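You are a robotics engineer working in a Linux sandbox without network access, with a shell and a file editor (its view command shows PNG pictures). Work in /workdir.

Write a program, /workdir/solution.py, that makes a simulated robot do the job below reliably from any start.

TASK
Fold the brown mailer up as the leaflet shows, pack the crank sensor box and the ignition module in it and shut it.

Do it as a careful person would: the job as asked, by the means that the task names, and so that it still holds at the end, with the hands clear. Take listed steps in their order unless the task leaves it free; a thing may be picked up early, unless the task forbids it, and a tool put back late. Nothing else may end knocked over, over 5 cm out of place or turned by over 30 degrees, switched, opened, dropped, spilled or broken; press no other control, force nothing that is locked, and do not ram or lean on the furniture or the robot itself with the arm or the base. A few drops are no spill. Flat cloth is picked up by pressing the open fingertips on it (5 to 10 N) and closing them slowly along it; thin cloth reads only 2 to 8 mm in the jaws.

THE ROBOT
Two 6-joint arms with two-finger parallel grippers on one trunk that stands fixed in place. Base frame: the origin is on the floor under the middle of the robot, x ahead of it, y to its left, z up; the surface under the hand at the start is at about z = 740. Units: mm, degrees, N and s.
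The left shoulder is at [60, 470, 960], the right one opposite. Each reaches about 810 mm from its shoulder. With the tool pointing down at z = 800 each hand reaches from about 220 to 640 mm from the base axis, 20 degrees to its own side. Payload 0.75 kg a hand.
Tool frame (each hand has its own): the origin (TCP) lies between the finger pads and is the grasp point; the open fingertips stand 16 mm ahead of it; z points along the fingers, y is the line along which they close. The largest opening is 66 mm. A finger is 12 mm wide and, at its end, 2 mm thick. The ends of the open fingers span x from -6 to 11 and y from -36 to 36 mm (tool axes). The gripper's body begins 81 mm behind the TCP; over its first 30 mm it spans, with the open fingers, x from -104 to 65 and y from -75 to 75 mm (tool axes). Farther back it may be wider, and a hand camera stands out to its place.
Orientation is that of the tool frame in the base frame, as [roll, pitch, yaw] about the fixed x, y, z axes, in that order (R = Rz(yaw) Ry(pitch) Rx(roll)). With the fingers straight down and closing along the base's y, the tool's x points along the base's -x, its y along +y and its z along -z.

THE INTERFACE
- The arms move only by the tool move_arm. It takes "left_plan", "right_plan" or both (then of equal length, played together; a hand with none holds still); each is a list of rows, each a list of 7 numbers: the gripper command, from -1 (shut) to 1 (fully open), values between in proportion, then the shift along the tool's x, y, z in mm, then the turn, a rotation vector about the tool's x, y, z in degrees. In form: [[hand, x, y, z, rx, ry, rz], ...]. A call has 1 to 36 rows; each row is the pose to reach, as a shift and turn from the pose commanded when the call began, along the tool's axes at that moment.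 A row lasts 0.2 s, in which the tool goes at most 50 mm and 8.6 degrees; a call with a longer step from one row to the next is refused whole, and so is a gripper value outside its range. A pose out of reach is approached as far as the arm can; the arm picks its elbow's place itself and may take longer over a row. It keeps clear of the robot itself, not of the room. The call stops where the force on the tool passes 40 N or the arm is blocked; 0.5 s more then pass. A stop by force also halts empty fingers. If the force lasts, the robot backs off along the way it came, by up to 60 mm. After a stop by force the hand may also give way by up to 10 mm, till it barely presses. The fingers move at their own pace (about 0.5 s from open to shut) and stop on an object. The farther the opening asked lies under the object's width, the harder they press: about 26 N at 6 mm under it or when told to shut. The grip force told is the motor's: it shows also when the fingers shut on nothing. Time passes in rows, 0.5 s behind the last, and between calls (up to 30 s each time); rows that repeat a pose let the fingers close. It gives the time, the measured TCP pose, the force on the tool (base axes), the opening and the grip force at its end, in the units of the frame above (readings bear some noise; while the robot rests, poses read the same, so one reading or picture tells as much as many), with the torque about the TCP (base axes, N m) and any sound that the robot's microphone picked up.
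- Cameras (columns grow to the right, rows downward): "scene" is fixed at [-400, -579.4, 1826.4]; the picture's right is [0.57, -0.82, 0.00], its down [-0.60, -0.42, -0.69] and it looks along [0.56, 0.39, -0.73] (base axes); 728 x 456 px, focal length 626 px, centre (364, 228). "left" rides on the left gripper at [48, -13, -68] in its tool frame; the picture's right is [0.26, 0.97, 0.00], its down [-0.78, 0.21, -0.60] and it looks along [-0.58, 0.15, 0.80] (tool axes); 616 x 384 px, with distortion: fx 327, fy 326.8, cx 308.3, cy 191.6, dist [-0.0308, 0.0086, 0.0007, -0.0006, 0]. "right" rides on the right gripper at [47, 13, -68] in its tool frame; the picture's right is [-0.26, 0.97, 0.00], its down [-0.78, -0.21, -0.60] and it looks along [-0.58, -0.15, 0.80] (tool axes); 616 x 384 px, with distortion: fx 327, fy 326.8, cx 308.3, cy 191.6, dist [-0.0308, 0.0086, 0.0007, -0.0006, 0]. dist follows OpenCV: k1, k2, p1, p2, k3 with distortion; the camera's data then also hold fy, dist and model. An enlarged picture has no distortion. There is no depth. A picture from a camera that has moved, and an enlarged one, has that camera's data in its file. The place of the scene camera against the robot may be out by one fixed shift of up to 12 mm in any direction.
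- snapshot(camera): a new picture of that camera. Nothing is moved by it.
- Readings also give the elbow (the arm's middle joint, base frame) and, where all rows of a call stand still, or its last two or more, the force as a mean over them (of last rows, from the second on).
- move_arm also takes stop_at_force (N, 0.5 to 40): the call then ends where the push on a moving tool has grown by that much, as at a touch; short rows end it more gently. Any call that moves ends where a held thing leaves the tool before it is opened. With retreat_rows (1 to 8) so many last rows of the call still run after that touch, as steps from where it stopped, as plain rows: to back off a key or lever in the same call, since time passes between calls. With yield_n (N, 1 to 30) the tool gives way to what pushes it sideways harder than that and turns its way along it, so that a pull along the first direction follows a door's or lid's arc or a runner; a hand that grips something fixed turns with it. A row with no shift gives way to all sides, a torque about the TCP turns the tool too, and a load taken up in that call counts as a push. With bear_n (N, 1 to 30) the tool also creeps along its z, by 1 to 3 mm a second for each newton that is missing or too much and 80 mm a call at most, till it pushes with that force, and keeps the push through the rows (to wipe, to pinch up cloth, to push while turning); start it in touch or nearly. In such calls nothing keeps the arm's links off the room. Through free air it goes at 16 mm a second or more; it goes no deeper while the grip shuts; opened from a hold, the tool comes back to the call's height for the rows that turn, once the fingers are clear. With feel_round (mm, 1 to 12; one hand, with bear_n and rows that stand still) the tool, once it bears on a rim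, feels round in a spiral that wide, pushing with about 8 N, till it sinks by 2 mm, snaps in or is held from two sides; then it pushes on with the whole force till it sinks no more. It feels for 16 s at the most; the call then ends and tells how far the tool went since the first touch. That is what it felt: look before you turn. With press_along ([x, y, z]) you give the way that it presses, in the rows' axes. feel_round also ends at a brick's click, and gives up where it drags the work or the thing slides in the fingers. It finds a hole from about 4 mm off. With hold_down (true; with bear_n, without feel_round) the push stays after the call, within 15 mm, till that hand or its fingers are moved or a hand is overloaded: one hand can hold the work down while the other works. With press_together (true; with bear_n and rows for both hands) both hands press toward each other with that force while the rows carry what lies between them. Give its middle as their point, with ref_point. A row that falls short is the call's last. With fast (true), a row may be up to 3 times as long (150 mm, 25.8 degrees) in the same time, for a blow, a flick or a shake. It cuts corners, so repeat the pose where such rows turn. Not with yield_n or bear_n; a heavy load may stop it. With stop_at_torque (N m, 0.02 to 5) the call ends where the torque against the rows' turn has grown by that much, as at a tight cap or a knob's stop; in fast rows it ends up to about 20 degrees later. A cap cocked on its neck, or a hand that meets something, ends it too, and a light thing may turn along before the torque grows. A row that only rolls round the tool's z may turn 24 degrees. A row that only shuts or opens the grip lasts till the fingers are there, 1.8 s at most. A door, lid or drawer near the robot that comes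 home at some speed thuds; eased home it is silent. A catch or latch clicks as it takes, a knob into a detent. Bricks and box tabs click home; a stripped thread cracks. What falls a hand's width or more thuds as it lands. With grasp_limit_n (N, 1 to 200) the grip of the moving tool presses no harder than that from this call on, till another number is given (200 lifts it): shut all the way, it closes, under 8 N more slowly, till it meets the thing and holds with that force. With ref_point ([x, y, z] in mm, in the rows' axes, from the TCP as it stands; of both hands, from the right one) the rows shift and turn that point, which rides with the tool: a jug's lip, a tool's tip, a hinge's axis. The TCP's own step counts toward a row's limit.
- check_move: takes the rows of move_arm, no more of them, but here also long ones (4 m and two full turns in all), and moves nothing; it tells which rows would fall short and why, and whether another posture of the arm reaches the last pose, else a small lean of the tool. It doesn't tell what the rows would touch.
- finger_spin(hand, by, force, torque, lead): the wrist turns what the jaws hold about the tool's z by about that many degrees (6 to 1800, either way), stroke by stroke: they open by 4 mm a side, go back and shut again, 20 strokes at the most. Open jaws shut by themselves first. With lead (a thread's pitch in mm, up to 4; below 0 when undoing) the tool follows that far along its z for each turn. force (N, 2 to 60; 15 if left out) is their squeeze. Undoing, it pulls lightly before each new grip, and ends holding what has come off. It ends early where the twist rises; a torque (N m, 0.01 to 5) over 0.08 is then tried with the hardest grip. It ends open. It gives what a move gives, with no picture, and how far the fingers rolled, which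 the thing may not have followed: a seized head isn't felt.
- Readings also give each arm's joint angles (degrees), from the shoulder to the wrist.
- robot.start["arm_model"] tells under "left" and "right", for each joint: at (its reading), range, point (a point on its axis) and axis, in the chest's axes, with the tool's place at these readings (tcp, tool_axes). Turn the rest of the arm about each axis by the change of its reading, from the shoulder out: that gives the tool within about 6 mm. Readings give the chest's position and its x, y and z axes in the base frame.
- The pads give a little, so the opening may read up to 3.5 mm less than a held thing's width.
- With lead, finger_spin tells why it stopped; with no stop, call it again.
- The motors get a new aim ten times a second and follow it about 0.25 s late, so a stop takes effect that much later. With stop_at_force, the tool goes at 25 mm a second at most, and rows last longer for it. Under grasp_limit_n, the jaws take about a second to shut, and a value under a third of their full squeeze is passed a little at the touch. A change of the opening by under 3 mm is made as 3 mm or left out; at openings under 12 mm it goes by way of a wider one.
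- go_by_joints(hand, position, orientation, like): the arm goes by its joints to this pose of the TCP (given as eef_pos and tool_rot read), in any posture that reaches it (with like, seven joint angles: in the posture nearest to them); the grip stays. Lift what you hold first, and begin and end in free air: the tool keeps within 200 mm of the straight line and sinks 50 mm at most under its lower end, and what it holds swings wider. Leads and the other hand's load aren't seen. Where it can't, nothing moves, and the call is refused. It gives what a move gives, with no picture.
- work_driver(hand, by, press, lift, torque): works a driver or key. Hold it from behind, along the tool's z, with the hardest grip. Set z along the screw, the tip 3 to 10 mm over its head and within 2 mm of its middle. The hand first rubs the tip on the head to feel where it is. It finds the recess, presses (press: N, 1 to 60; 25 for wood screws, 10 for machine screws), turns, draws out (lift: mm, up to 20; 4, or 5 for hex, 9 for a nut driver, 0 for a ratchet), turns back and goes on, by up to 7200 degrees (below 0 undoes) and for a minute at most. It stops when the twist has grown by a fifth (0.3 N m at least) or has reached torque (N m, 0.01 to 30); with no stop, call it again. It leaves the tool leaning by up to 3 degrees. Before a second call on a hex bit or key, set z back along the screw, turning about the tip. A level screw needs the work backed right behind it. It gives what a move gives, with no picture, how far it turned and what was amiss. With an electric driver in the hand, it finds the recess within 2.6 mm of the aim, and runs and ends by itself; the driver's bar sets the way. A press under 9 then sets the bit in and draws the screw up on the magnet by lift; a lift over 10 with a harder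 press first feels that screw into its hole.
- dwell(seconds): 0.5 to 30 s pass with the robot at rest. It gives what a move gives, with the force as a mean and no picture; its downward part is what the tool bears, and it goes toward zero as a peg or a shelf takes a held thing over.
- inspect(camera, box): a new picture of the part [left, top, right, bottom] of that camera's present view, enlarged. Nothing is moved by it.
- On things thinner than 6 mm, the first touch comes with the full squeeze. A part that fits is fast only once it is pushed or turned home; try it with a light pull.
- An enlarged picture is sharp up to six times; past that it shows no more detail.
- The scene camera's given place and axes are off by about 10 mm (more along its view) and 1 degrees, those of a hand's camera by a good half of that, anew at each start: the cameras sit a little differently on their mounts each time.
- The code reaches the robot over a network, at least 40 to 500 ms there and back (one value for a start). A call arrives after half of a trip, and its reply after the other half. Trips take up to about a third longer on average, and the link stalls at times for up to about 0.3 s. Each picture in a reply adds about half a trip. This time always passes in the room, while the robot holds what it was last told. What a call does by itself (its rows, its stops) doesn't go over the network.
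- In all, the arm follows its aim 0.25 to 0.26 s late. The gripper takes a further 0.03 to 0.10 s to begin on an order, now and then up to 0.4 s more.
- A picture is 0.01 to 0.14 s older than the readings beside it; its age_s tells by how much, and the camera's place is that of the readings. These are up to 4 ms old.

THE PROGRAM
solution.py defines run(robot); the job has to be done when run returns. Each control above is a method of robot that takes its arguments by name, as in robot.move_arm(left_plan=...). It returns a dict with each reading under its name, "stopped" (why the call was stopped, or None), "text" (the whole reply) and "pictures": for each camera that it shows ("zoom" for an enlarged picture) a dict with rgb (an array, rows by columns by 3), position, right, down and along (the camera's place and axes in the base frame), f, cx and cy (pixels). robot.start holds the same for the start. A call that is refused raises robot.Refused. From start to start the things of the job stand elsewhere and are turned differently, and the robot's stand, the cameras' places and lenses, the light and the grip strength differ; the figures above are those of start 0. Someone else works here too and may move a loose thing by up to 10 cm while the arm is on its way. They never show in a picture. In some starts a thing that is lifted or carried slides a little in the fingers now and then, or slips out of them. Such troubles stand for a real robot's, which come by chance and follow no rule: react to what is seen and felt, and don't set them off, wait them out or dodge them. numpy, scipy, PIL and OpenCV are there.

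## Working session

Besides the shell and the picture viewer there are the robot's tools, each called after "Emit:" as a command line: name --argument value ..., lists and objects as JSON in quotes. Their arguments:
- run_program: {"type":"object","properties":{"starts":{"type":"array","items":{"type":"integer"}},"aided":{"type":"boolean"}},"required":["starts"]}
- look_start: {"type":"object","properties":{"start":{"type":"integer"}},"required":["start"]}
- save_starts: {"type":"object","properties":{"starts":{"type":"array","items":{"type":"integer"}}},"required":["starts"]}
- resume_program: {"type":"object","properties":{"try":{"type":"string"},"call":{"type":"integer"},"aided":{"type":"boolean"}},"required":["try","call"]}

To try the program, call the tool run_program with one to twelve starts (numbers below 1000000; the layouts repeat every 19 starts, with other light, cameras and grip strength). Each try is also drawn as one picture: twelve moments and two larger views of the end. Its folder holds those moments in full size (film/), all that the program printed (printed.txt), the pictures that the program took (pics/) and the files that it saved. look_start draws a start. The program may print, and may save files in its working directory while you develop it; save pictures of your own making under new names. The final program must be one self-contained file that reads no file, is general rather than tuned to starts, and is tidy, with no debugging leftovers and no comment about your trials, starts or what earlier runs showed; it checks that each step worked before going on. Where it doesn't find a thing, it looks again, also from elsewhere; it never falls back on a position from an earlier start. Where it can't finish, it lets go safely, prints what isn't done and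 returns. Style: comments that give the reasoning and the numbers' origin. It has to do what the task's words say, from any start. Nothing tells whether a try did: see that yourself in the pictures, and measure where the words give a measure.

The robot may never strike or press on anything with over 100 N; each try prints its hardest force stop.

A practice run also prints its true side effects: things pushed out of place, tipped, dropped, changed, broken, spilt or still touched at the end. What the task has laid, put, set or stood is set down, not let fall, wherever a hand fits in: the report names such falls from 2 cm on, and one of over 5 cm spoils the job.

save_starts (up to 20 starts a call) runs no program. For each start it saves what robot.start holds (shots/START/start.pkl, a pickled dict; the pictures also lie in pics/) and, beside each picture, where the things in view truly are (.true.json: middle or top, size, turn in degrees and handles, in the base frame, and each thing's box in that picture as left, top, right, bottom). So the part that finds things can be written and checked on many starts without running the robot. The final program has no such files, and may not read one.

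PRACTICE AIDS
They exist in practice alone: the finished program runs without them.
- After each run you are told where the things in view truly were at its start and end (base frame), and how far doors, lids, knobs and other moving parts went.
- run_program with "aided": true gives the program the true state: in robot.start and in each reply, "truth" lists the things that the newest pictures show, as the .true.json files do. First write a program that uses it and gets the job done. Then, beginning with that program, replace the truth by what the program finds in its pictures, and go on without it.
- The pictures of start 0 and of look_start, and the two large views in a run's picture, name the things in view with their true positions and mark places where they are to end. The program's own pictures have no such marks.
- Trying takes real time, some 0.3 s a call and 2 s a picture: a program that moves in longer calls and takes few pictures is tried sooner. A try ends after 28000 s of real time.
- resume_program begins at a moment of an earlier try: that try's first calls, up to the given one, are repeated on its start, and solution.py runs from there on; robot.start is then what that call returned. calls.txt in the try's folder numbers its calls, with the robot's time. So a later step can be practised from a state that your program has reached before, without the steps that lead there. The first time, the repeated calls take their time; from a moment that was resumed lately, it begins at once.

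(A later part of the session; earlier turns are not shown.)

```bash
cd /workdir; cat src/a_base.py src/b_rig.py
```

```text
"""Fold a roll-end mailer, pack the crank sensor box and the ignition module, and shut it.

The leaflet's order is kept: front and back wall, ears, side walls (rolled in till their tabs click),
then packing, tuck flap and wings, and the lid. One hand holds the card down while the other folds.
A crease springs back by about two fifths, so whatever has to stand by itself is bent well past its
place. The arms are first calibrated against the flat blank; after that the hand cameras measure the
mailer's place and its fold angles between the steps, and a step that fell short is done again.

Units are mm, degrees, N and s. Most poses are given in the mailer's frame: origin on the table under
the middle of its floor, x toward the lid, y to the left, z up. "side" is +1 for left, -1 for right.
"""
import re
from typing import NamedTuple

import cv2
import numpy as np
from scipy.ndimage import map_coordinates
from scipy.optimize import least_squares
from scipy.spatial.transform import Rotation

TABLE = 740.0  # height of the table top, from the robot's description
SIDES = (1, -1)


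class Failed(Exception):
    """A step could not be done."""


class Blocked(Failed):
    """A hand met something or could not reach; the step may be tried again."""


# ---------------------------------------------------------------------------------------- geometry

def vec(*values):
    return np.array(values, float)


X, Y, UP, ZERO = vec(1, 0, 0), vec(0, 1, 0), vec(0, 0, 1), vec(0, 0, 0)
norm = np.linalg.norm
ramp = np.interp


def sin_cos(angle):
    return np.sin(np.radians(angle)), np.cos(np.radians(angle))


def atan(y, x):
    return np.degrees(np.arctan2(y, x))


def wrap(angle, period=360):
    return (angle + period / 2) % period - period / 2


def rx(angle):
    s, c = sin_cos(angle)
    return np.array([[1, 0, 0], [0, c, -s], [0, s, c]])


def ry(angle):
    s, c = sin_cos(angle)
    return np.array([[c, 0, s], [0, 1, 0], [-s, 0, c]])


def rz(angle):
    s, c = sin_cos(angle)
    return np.array([[c, -s, 0], [s, c, 0], [0, 0, 1]])


def from_rotvec(turn):
    return cv2.Rodrigues(np.radians(turn))[0]


def to_rotvec(rot):
    return Rotation.from_matrix(rot).as_rotvec(degrees=True)


def about(centre, rot, point):
    return centre + rot @ (point - centre)


def aim(heading, pitch, spin=0):
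    """Tool axes with the fingers heading that way, `pitch` below level. Without spin the jaws close
    sideways and the camera hangs underneath."""
    return rz(heading) @ ry(pitch + 90) @ rz(spin)


class Pose(NamedTuple):
    """The point between the fingertips, the tool's axes, the jaws' gap and the force that the hand is
    to exert. None keeps the present value."""
    tip: np.ndarray = None
    rot: np.ndarray = None
    gap: float = None
    push: np.ndarray = None

    def moved(self, shift):
        return self._replace(tip=self.tip + shift)

    def pushing(self, force):
        return self._replace(push=force)

    def finger(self, toward):
        """The tip of the finger that lies on the `toward` side."""
        jaw = self.rot[:, 1]
        return self.tip + jaw * np.sign(jaw @ toward) * (self.gap / 2 + 0.3)


def finger_at(point, rot, gap, toward, push=None):
    """The pose that puts the tip of the finger on the `toward` side at `point`."""
    return Pose(point - Pose(ZERO, rot, gap).finger(toward), rot, gap, push)


def blend(a, b, share):
    return Pose(a.tip + share * (b.tip - a.tip), a.rot @ from_rotvec(share * to_rotvec(a.rot.T @ b.rot)),
                a.gap + share * (b.gap - a.gap), a.push + share * (b.push - a.push))


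def steps_between(a, b, step, turn):
    return max(1, int(np.ceil(max(norm(b.tip - a.tip) / step, norm(to_rotvec(a.rot.T @ b.rot)) / turn))))


# -------------------------------------------------------------------------------------- kinematics
# Links and joint ranges are those of robot.start["arm_model"]; its fixed third joint is left out.

LOWEST = vec(-175, -104, 2, -175, -105, -175)
HIGHEST = vec(175, 70, 178, 175, 126, 175)
UPPER_ARM, FOREARM, HAND = vec(60, 0, 300), 300.0, 199.7
FLANGE = ry(90)
TIP = vec(3.3, 0, 16)  # middle of the fingertips' end edges, in the tool frame
OPEN = 66.0


def shoulder(side):
    return vec(60, 470 * side, 960)


def chain(side, q):
    """TCP, tool axes, and each joint's place and axis."""
    yawed = rz(-side * q[0])
    upper = yawed @ ry(q[1])
    fore = upper @ ry(q[2] - 90)
    rolled = fore @ rx(-side * q[3])
    bent = rolled @ ry(q[4])
    base = shoulder(side)
    elbow = base + upper @ UPPER_ARM
    wrist = elbow + FOREARM * fore[:, 0]
    places = np.array([base, base, elbow, wrist, wrist, wrist])
    axes = np.array([-side * UP, yawed[:, 1], yawed[:, 1], -side * fore[:, 0], rolled[:, 1], -side * bent[:, 0]])
    return wrist + HAND * bent[:, 0], bent @ rx(-side * q[5]) @ FLANGE, places, axes


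def solve_joints(side, tcp, rot, near):
    """Joint angles for a tool pose, with the wrist posture nearest to `near`; None beyond reach."""
    wrist = tcp - HAND * rot[:, 2] - shoulder(side)
    span, upper = norm(wrist), norm(UPPER_ARM)
    if span > upper + FOREARM - 0.5:
        return None
    crank = atan(UPPER_ARM[0], UPPER_ARM[2])
    at_shoulder = np.degrees(np.arccos((upper ** 2 + span ** 2 - FOREARM ** 2) / (2 * upper * span)))
    at_elbow = np.degrees(np.arccos((upper ** 2 + FOREARM ** 2 - span ** 2) / (2 * upper * FOREARM)))
    yaw = atan(wrist[1], wrist[0])
    lean, bend = atan(norm(wrist[:2]), wrist[2]) - at_shoulder - crank, 180 - at_elbow + crank
    m = (rz(yaw) @ ry(lean + bend - 90)).T @ rot @ FLANGE.T
    roll, pitch, spin = atan(m[1, 0], -m[2, 0]), atan(norm(m[1:, 0]), m[0, 0]), atan(m[0, 1], m[0, 2])
    options = [vec(-side * yaw, lean, bend, -side * wrap(roll + flip), sign * pitch, -side * wrap(spin + flip))
               for flip, sign in ((0, 1), (180, -1))]
    return min(options, key=lambda q: np.abs(q - near).sum())


def joint_torques(side, q, push):
    """N m at each joint from the arm's own weight, and from a force exerted at the fingertips."""
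    tcp, rot, places, axes = chain(side, q)

    def moments(point, force):
        return (np.cross(point - places, force) * axes).sum(1) / 1000

    links = ((0.8, (places[1] + places[2]) / 2 + 30 * UP, 2), (0.7, (places[2] + places[3]) / 2, 3),
             (0.85, places[3] + rot @ vec(-10, 0, 85), 6))  # kg, centre, number of joints that carry it
    weight = sum(moments(centre, -9.81 * kg * UP) * (np.arange(6) < carried) for kg, centre, carried in links)
    return weight, moments(tcp + rot @ TIP, push)


# ------------------------------------------------------------------------------------------ motion
# The servos act as springs with friction, so each command is led by what the joint will give way.
# The figures are fitted to the difference between commanded and read joint angles.

SAG = vec(0, 0.16, 0.16, 1.0, 0.5, 0)  # degrees per N m of the arm's weight
SOFTNESS = vec(0.5, 0.2, 0.22, 1.25, 0.6, 2.0)  # degrees per N m of a push
FRICTION = vec(0.26, 0.6, 0.4, 0.1, 0.1, 0.35)  # degrees by which a moving joint trails
USUAL_POSTURE = vec(50, 10, 90, 0, 60, 0)
MAX_ROWS, ROW_STEP, ROW_TURN = 36, 49, 8.5  # just inside move_arm's limits


class Arm:
    """One arm. Its methods take and give poses in the mailer's frame; `goal` is in the base frame."""

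    def __init__(self, rig, side):
        self.rig, self.side = rig, side
        self.name = "left" if side > 0 else "right"
        self.errors = np.zeros(12)  # joint offsets, then shift and turn of the camera on its mount
        tcp, rot = self.read_tool()
        position, axes = camera_pose(rig.reply["pictures"][self.name])
        self.mount = rot.T @ (position - tcp), rot.T @ axes
        self.goal = Pose(gap=self.gap)
        self.trail = []  # the way that the hand came since its last jump
        self.take_over(1.0)

    @property
    def other(self):
        return self.rig.arms[-self.side]

    @property
    def gap(self):
        return self.rig.reply[self.name + "_gripper_width"]

    @property
    def aimed(self):
        return self.rig.mailer.to_local(self.goal)

    @property
    def actual(self):
        return self.rig.mailer.to_local(self.true_pose(self.read_joints()))

    def read_tool(self):
        reply = self.rig.reply
        return (vec(*reply[self.name + "_eef_pos"]),
                Rotation.from_euler("xyz", reply[self.name + "_tool_rot"], degrees=True).as_matrix())

    def read_joints(self, tool=None):
        """The tool's pose is read more finely than the joints, so these are solved from it."""
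        rough = np.delete(vec(*self.rig.reply[self.name + "_joint angles"]), 2)
        fine = solve_joints(self.side, *(tool or self.read_tool()), rough)
        return rough if fine is None else fine

    def true_pose(self, q):
        tcp, rot = chain(self.side, q + self.errors[:6])[:2]
        return Pose(tcp + rot @ TIP, rot, self.gap, ZERO)

    def joints_for(self, pose, near=USUAL_POSTURE):
        """What the motors must read for a pose in the base frame; None if the arm cannot take it."""
        q = solve_joints(self.side, pose.tip - pose.rot @ TIP, pose.rot, near)
        if q is None or np.any(q < LOWEST) or np.any(q > HIGHEST):
            return None
        return q - self.errors[:6]

    def reaches(self, pose):
        return self.joints_for(self.rig.mailer.to_base(pose)) is not None

    def take_over(self, sagged):
        """Carry on from where the arm is; `sagged` is the share of its sag that it has gone through."""
        self.q = self.read_joints()
        self.goal = self.true_pose(self.q)._replace(gap=self.goal.gap)
        self.lead, self.trim, self.windup = np.zeros(6), np.zeros(6), np.zeros(6)
        weight = joint_torques(self.side, self.q, ZERO)[0]
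        self.command = Pose(*chain(self.side, self.q - sagged * SAG * weight)[:2], self.goal.gap, ZERO)

    def command_for(self, pose):
        """Advance the servo model to this pose, and give the TCP command that brings the hand there."""
        q = self.joints_for(pose, self.q)
        weight, load = joint_torques(self.side, q, pose.push)
        travel, windup = q - self.q, SOFTNESS * load
        # Friction opposes the motion, or the growing push in a joint that stands still.
        urge = travel + (windup - self.windup) * np.exp(-np.abs(travel) / 0.1)
        self.lead = np.clip(self.lead + 4 * urge, -FRICTION, FRICTION)
        self.q, self.windup, self.goal = q, windup, pose
        return Pose(*chain(self.side, q - SAG * weight + self.lead + windup + self.trim)[:2], pose.gap, ZERO)

    def jump(self, pose):
        """Go through free air by the joints; the jaws stay as they are."""
        goal = self.rig.mailer.to_base(pose._replace(gap=self.goal.gap, push=ZERO))
        q = self.joints_for(goal)
        if q is None:
            raise Blocked(f"the {self.name} hand cannot reach")
        tcp, rot = chain(self.side, q - SAG * joint_torques(self.side, q, ZERO)[0])[:2]
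        self.rig.call("go_by_joints", hand=self.name, position=tcp.tolist(), like=np.insert(q, 2, 0).tolist(),
                      orientation=Rotation.from_matrix(rot).as_euler("xyz", degrees=True).tolist())
        if self.rig.reply["stopped"]:
            self.rig.recover([self])
            raise Blocked(f"the {self.name} hand was stopped on its way")
        self.q, self.goal, self.trail = q, goal, [goal]
        self.command = Pose(tcp, rot, goal.gap, ZERO)
        self.lead = np.clip(q - self.read_joints(), -FRICTION, FRICTION)
        self.trim, self.windup = np.zeros(6), np.zeros(6)

    def go(self, *poses, **how):
        self.rig.go({self: poses}, **how)

    def shift(self, by, **how):
        self.go(Pose(self.aimed.tip + by), **how)

    def grip(self, gap, hold=2, **how):
        """The jaws run ahead of the arm, so where that matters they get a call of their own."""
        self.go(Pose(gap=gap), hold=hold, **how)

    def settle(self, tolerance=1.0):
        """In free air: take out what the servo model missed."""
        for _ in range(3):
            if norm(self.actual.tip - self.aimed.tip) < tolerance:
                return
            miss = self.q - self.read_joints()
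            off = np.abs(miss) > vec(0.05, 0.05, 0.07, 0.15, 0.15, 0.5)  # each about 0.5 mm at the tips
            already_led = np.sign(miss) * self.lead > 0.9 * FRICTION
            self.trim = np.clip(self.trim + 0.8 * miss * off * already_led, -1, 1)
            self.lead = np.where(off, np.sign(miss) * FRICTION, self.lead)
            self.go(Pose(), hold=1)

    def retrace(self):
        """Back out the way that the hand came, which is known to be free."""
        way = [self.rig.mailer.to_local(pose.pushing(ZERO)) for pose in self.trail[::-1]]
        if way:
            self.go(*way)
            self.trail = self.trail[:1]

    def look(self):
        picture = self.rig.call("snapshot", camera=self.name)["pictures"][self.name]
        return View(self, picture)


class Rig:
    """Both arms, the latest readings and what is known of the mailer."""

    def __init__(self, robot):
        self.robot, self.reply = robot, robot.start
        self.mailer = Mailer()
        self.arms = {side: Arm(self, side) for side in SIDES}
        self.left, self.right = self.arms[1], self.arms[-1]
        self.clicks = 0

    def call(self, control, **arguments):
        try:
            reply = getattr(self.robot, control)(**arguments)
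        except self.robot.Refused as refusal:
            raise Blocked(f"{control} was refused: {refusal}") from None
        if "left_eef_pos" in reply:
            self.reply = reply
        self.clicks += str(reply.get("heard", "")).count("click")
        dev_call(self, control, arguments, reply)  #DEV
        return reply

    def wait(self, seconds):
        self.call("dwell", seconds=seconds)

    def go(self, plans, step=25, turn=6, hold=0, **options):
        """Move one hand or both through lists of poses, by at most `step` and `turn` a row."""
        paths = {arm: [arm.goal] for arm in plans}
        corners = {arm: [] for arm in plans}
        for poses in zip(*plans.values()):
            for arm, pose in zip(plans, poses):
                given = self.mailer.to_base(pose)
                corners[arm].append(Pose(*(old if new is None else new for new, old in zip(given, paths[arm][-1]))))
            count = max(steps_between(paths[arm][-1], corners[arm][-1], step, turn) for arm in plans)
            for arm, path in paths.items():
                path += [blend(path[-1], corners[arm][-1], (i + 1) / count) for i in range(count)]
        for arm, path in paths.items():
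            q = arm.q
            for pose in path[1:]:
                q = arm.joints_for(pose, q)
                if q is None:
                    raise Blocked(f"the {arm.name} hand cannot reach")
        self.follow({arm: path[1:] + path[-1:] * hold for arm, path in paths.items()}, options)

    def follow(self, paths, options):
        arms = list(paths)
        ahead = list(zip(*paths.values()))
        while ahead:
            rows, ends = {arm: [] for arm in arms}, []
            for poses in ahead:
                targets = {arm: arm.command_for(pose) for arm, pose in zip(arms, poses)}
                starts = {arm: (rows[arm] or [arm.command])[-1] for arm in arms}
                count = max(steps_between(starts[arm], targets[arm], ROW_STEP, ROW_TURN) for arm in arms)
                for arm in arms:
                    rows[arm] += [blend(starts[arm], targets[arm], (i + 1) / count) for i in range(count)]
                ends.append(len(rows[arms[0]]))
                if ends[-1] > MAX_ROWS - 6 or any(norm(to_rotvec(arm.command.rot.T @ targets[arm].rot)) > 150
                                                  for arm in arms):
                    break
            plans = {}
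            for arm in arms:
                tcp, rot = arm.command[:2]
                plans[arm.name + "_plan"] = [
                    [float(np.clip(2 * row.gap / OPEN - 1, -1, 1)), *(rot.T @ (row.tip - tcp)).tolist(),
                     *to_rotvec(rot.T @ row.rot).tolist()] for row in rows[arm]]
            stopped = self.call("move_arm", **plans, **options)["stopped"]
            row = re.search(r"row (\d+)", stopped or "")
            done = int(np.searchsorted(ends, int(row.group(1)))) if row else len(ends)
            for index, arm in enumerate(arms):
                arm.command = rows[arm][-1]
                arm.trail += [poses[index] for poses in ahead[:done]]
            ahead = ahead[done:]
            if stopped:
                self.recover(arms)
                # Card that springs out from between the jaws counts as a lost load, but does no harm.
                if "held thing" not in stopped:
                    raise Blocked(stopped)

    def recover(self, moving):
        """A stop cancels both hands' commands, so a hand that was holding the card must press again."""
        pushes = {arm: arm.goal.push for arm in self.arms.values()}
        for arm, push in pushes.items():
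            arm.take_over(0.0 if push.any() else 0.5)
        for arm, push in pushes.items():
            if arm not in moving and push.any():
                self.follow({arm: [arm.goal.pushing(push / 2), arm.goal.pushing(push)]}, {})
```

```bash
cd /workdir; cat src/c_mailer.py src/d_vision.py
```

```text
# ------------------------------------------------------------------------------------- the mailer
# Its cut was measured in calibrated pictures of the flat blank. Corners are (x, y) while it lies flat.

CARD = 3.0  # thickness
FRONT_HINGE, BACK_HINGE = vec(-54, 0, 1.5), vec(54, 0, 1.5)
EAR_HINGE_Y, WING_HINGE_Y, SIDE_HINGE_Y = 89.8, 82.0, 93.3
RIM = 64.5  # height of the creases along the top of the walls
LID_HINGE, LID_LENGTH = vec(54, 0, RIM), 104.6


class Panel(NamedTuple):
    parent: object
    hinge: np.ndarray  # a point on its crease
    out: np.ndarray  # from the crease toward its free edge
    corners: np.ndarray


def cut_panels():
    def mirrored(half):
        return half + [(x, -y) for x, y in half[::-1]]

    def panel(parent, hinge, out, corners, scale=(1, 1)):
        return Panel(parent, hinge, out, np.array(corners, float) * scale)

    panels = {
        "floor": panel(None, ZERO, X, mirrored([(-54, 93.3), (54, 93.3)])),
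        "front": panel("floor", -54 * X, -X, mirrored([(-54, 89.8), (-117, 89.8), (-117, 10), (-110, 7), (-107, 1)])),
        "back": panel("floor", 54 * X, X, mirrored([(54, 89.8), (117, 89.8)])),
        "lid": panel("back", 117 * X, X, mirrored([(117, 82), (221.6, 82)])),
        "tuck": panel("lid", 221.6 * X, X, mirrored([(221.6, 77.5), (259, 77.5), (268, 75), (275, 68), (277.6, 59)]))}
    ear = [(57, 89.8), (115.3, 89.8), (114, 115), (100, 139), (61, 139), (57, 135)]
    wing = [(120, 82), (214, 82), (197, 135.5), (165, 135.5), (147, 123), (132, 109), (124, 97)]
    outer = [(-55.4, 93.3), (55.4, 93.3), (55.4, 156.3), (-55.4, 156.3)]
    top = [(-51.5, 156.3), (51.5, 156.3), (51.5, 162.9), (-51.5, 162.9)]
    inner = [(51.5, 162.9), (48.7, 223.3), (39, 223.3), (36.5, 226.5), (20, 226.5), (17.5, 223.3)]
    inner += [(-x, y) for x, y in inner[::-1]]
    for side in SIDES:
        out = side * Y
        panels["front ear", side] = panel("front", EAR_HINGE_Y * out, out, ear, (-1, side))
        panels["back ear", side] = panel("back", EAR_HINGE_Y * out, out, ear, (1, side))
        panels["wing", side] = panel("lid", WING_HINGE_Y * out, out, wing, (1, side))
        panels["outer", side] = panel("floor", SIDE_HINGE_Y * out, out, outer, (1, side))
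        panels["top", side] = panel(("outer", side), 156.3 * out, out, top, (1, side))
        panels["inner", side] = panel(("top", side), 162.9 * out, out, inner, (1, side))
    return panels


PANELS = cut_panels()


def rim_samples(name, spacing=4.0):
    """Points along a panel's edges in the flat blank, with their outward normals."""
    corners = PANELS[name].corners
    turning = np.sign(cv2.contourArea(corners.astype(np.float32), True))
    points, normals = [], []
    for a, b in zip(corners, np.roll(corners, -1, 0)):
        length = norm(b - a)
        along = (b - a) / length
        count = int((length - 4) / spacing)  # corners are rounded: keep 2 mm off them
        for i in range(count if length >= 9 else 0):
            points.append((*(a + along * (2 + (i + 0.5) / count * (length - 4))), 0))
            normals.append((along[1] * turning, -along[0] * turning, 0))
    return np.reshape(points, (-1, 3)), np.reshape(normals, (-1, 3))


def flat_outline():
    """The samples of the flat blank's outer edge: those with no other panel just beyond them."""
    points, normals = map(np.vstack, zip(*map(rim_samples, PANELS)))
    outer = [all(cv2.pointPolygonTest(panel.corners.astype(np.float32), tuple(beyond[:2]), False) < 0
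                 for panel in PANELS.values()) for beyond in points + 4 * normals]
    return points[outer] + CARD * UP, normals[outer]


class Mailer:
    """Where the mailer stands, and how far each panel is folded."""

    def __init__(self):
        self.place = vec(0, 0, 0)  # x, y and yaw in the base frame
        self.angles = dict.fromkeys(PANELS, 0.0)

    @property
    def origin(self):
        return vec(*self.place[:2], TABLE)

    @property
    def axes(self):
        return rz(self.place[2])

    def to_base(self, pose):
        tip, rot, gap, push = pose
        axes = self.axes
        return Pose(None if tip is None else self.origin + axes @ tip, None if rot is None else axes @ rot, gap,
                    None if push is None else axes @ push)

    def to_local(self, pose):
        back = self.axes.T
        return Pose(back @ (pose.tip - self.origin), back @ pose.rot, pose.gap,
                    None if pose.push is None else back @ pose.push)


def placings(place, angles):
    """For each panel, the rotation and shift that take its flat points into the base frame."""
    result = {"floor": (rz(place[2]), vec(place[0], place[1], TABLE + CARD / 2))}
    for name, panel in PANELS.items():
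        if panel.parent:
            rot, shift = result[panel.parent]
            fold = from_rotvec(np.cross(panel.out, UP) * angles[name])
            result[name] = rot @ fold, shift + rot @ (panel.hinge - fold @ panel.hinge)
    return result


# ------------------------------------------------------------------------------------------ vision

def camera_pose(picture):
    axes = np.column_stack([picture["right"], picture["down"], picture["along"]])
    return vec(*picture["position"]), Rotation.from_matrix(axes).as_matrix()


class View:
    """A picture from a hand camera, with the joint angles at which it was taken."""

    def __init__(self, arm, picture):
        self.arm, self.lens, self.gap = arm, picture, arm.gap
        position, axes = camera_pose(picture)
        rot = axes @ arm.mount[1].T
        self.q = arm.read_joints((position - rot @ arm.mount[0], rot))
        self.rgb = cv2.GaussianBlur(picture["rgb"].astype(np.float32), (0, 0), 0.7)
        self.light = self.rgb.mean(2)
        self.tan = (self.rgb[..., 0] - self.rgb[..., 2]) / (self.light + 20)  # high on card, in shade too
        dev_view(self)  #DEV

    def camera(self, errors=None):
        """The camera's place and axes in the base frame, with the arm's errors taken out."""
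        errors = self.arm.errors if errors is None else errors
        tcp, rot = chain(self.arm.side, self.q + errors[:6])[:2]
        return tcp + rot @ (self.arm.mount[0] + errors[6:9]), rot @ from_rotvec(errors[9:]) @ self.arm.mount[1]

    def project(self, camera, points):
        local = (points - camera[0]) @ camera[1]
        depth = np.maximum(local[..., 2], 1e-3)
        x, y = local[..., 0] / depth, local[..., 1] / depth
        k1, k2, p1, p2, _ = self.lens["dist"]
        r2 = np.minimum(x * x + y * y, 3)
        scale = 1 + k1 * r2 + k2 * r2 * r2
        x, y = (x * scale + 2 * p1 * x * y + p2 * (r2 + 2 * x * x), y * scale + p1 * (r2 + 2 * y * y) + 2 * p2 * x * y)
        return np.stack([self.lens["cx"] + self.lens["f"] * x, self.lens["cy"] + self.lens["fy"] * y], -1)

    def shows(self, pixels):
        return np.all((pixels > 1) & (pixels < vec(*self.light.shape[::-1]) - 1), -1)

    def edge_normals(self, camera, points, along, outward):
        """Pixels of edge points, and unit vectors across the edges that point outward in the picture."""
        pixels = self.project(camera, points)
        tangent = self.project(camera, points + along) - pixels
        across = tangent[:, ::-1] * vec(1, -1) / (norm(tangent, axis=1)[:, None] + 1e-9)
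        return pixels, across * np.sign(((self.project(camera, points + outward) - pixels) * across).sum(1))[:, None]

    def from_above(self, centre, half, cell, height):
        """The pixel of each cell in a level square grid round `centre`; rows run along x."""
        offsets = np.arange(-half, half + cell / 2, cell)
        x, y = np.meshgrid(centre[0] + offsets, centre[1] + offsets, indexing="ij")
        return self.project(self.camera(), np.stack([x, y, np.full_like(x, TABLE + height)], -1))


def sample(image, pixels):
    return map_coordinates(image, [pixels[..., 1] - 0.5, pixels[..., 0] - 0.5], order=1, mode="nearest")


def best_match(evidence, stencil, cell, yaws):
    """Shift from the grid's middle, yaw and score of the best fit of a stencil turned about its middle."""
    middle = (stencil.shape[0] - 1) / 2
    best = (-np.inf,)
    for yaw in yaws:
        turned = cv2.warpAffine(stencil, cv2.getRotationMatrix2D((middle, middle), float(yaw), 1), stencil.shape[:2])
        scores = cv2.matchTemplate(evidence.astype(np.float32), turned, cv2.TM_CCORR)
        peak = np.unravel_index(scores.argmax(), scores.shape)
        best = max(best, (float(scores[peak]), *((vec(*peak) - (vec(*scores.shape) - 1) / 2) * cell), yaw))
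    return vec(*best[1:]), best[0]


def spot_blank(view, centre, reach, yaws):
    """Rough place of the flat blank and the share of it that is seen: card inside its outline, none round it."""
    cell, radius = 4.0, 312.0
    inside = np.zeros((int(2 * radius / cell) + 1,) * 2, np.uint8)
    for panel in PANELS.values():
        cv2.fillPoly(inside, [np.int32(np.round((panel.corners[:, ::-1] + radius) / cell))], 1)
    stencil = np.float32(2.0 * inside - cv2.dilate(inside, np.ones((15, 15))))
    pixels = view.from_above(centre, radius + reach, cell, CARD)
    known = view.shows(pixels) & (sample(view.light, pixels) > 60)  # the arms are darker than that
    tan = sample(view.tan, pixels)
    if known.sum() < 500:
        return None, 0
    threshold = np.mean(np.percentile(tan[known], (10, 92)))
    found, score = best_match(np.sign(tan - threshold) * known, stencil, cell, yaws)
    return found + vec(*centre[:2], 0), score / np.abs(stencil).sum()


def fit_blank(view, place):
    """The camera's pose relative to the flat blank from the blank's outline, and the weights of its six
    numbers; None if too little of the outline is seen."""
    points, normals = flat_outline()
    position, axes = view.camera()
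    back = rz(-place[2])
    first = camera = back @ (position - vec(*place[:2], TABLE)), back @ axes
    for reach in (25, 15, 8, 5, 3, 3):  # pixels searched across the edge
        pixels, across = view.edge_normals(camera, points, np.cross(normals, UP), normals)
        steps = np.arange(-reach - 3, reach + 3.1, 0.5)
        line = pixels[:, None] + steps[None, :, None] * across[:, None]
        tan, light, shown = sample(view.tan, line), sample(view.light, line), view.shows(line)
        card_ends = (shown[:, :-12] & shown[:, 12:] & (tan[:, :-12] > 0.18) & (tan[:, 12:] < tan[:, :-12] - 0.08)
                     & (light[:, :-12] > 90) & (light[:, 12:] > 45))
        drop = light[:, 4:-8] - light[:, 8:-4]
        offsets, strength = strongest(drop, card_ends, steps[6:-6])
        good = strength > 8
        if good.sum() < 40:
            return None
        seen = (pixels + offsets[:, None] * across)[good]

        def miss(change):
            moved = camera[0] + change[:3], from_rotvec(change[3:]) @ camera[1]
            return ((view.project(moved, points[good]) - seen) * across[good]).sum(1)

        for _ in range(4):
            drift = np.r_[camera[0] - first[0], to_rotvec(camera[1] @ first[1].T)]
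            spread = vec(15, 15, 15, 5, 5, 5) / (3 if reach > 5 else 1)
            change, weights, misses = robust_step(miss, drift, spread, max(0.5, reach / 5))
            camera = camera[0] + change[:3], from_rotvec(change[3:]) @ camera[1]
    if np.sum(np.abs(misses) < 1) < max(40, 0.7 * len(misses)):
        return None
    # Neighbouring edge points err alike, and the gears have play: trust the fit less than its points suggest.
    doubt = 20 * np.linalg.inv(weights) + np.diag(vec(0.5, 0.5, 0.5, 0.1, 0.1, 0.1) ** 2)
    dev_flat(view, camera, seen, misses)  #DEV
    return camera, np.linalg.cholesky(np.linalg.inv(doubt)).T


def strongest(response, allowed, steps):
    """Along each row: the place of the strongest allowed response, near ones preferred, and its strength."""
    rows = np.arange(len(response))
    peak = np.argmax(response * allowed * (1 - 0.3 * np.abs(steps) / steps[-1]), 1)
    inner = np.clip(peak, 1, len(steps) - 2)
    before, at, after = (response[rows, inner + k] for k in (-1, 0, 1))
    between = np.clip(0.5 * (before - after) / np.minimum(before - 2 * at + after, -1e-6), -1, 1)
    return steps[peak] + between * (steps[1] - steps[0]), at * allowed[rows, peak] * (peak == inner)


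def robust_step(miss, drift, spread, noise):
    """One Gauss-Newton step that plays down outliers. The unknowns stand `drift` off their expected values,
    which are good to `spread`. Gives the step, the unknowns' weight matrix and the misses."""
    misses = miss(np.zeros(len(drift)))
    slopes = np.column_stack([(miss(0.01 * unit) - misses) / 0.01 for unit in np.eye(len(drift))])
    trust = 1 / (noise ** 2 + misses ** 2)
    weights = slopes.T @ (slopes * trust[:, None]) + np.diag(spread ** -2.0)
    return -np.linalg.solve(weights, slopes.T @ (trust * misses) + drift / spread ** 2), weights, misses


def adjust(rig, sightings):
    """Find both arms' errors and the blank's place from sightings of it. Gives the worst disagreement that
    remains, in standard deviations."""
    expected = np.repeat(vec(3, 3, 5, 0.8), 3)  # sizes of the errors, from the robot's description

    def misses(unknown):
        errors = {1: unknown[3:15], -1: unknown[15:]}
        back, result = rz(-unknown[2]), [errors[side] / expected for side in SIDES]
        for view, (seen, weights) in sightings:
            position, axes = view.camera(errors[view.arm.side])
            result.append(weights @ np.r_[back @ (position - vec(*unknown[:2], TABLE)) - seen[0],
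                                          to_rotvec(back @ axes @ seen[1].T)])
        return np.concatenate(result)

    fit = least_squares(misses, np.r_[rig.mailer.place, rig.left.errors, rig.right.errors], method="lm")
    rig.mailer.place, rig.left.errors, rig.right.errors = np.split(fit.x, (3, 15))
    return norm(fit.fun[24:].reshape(-1, 6), axis=1).max()
```

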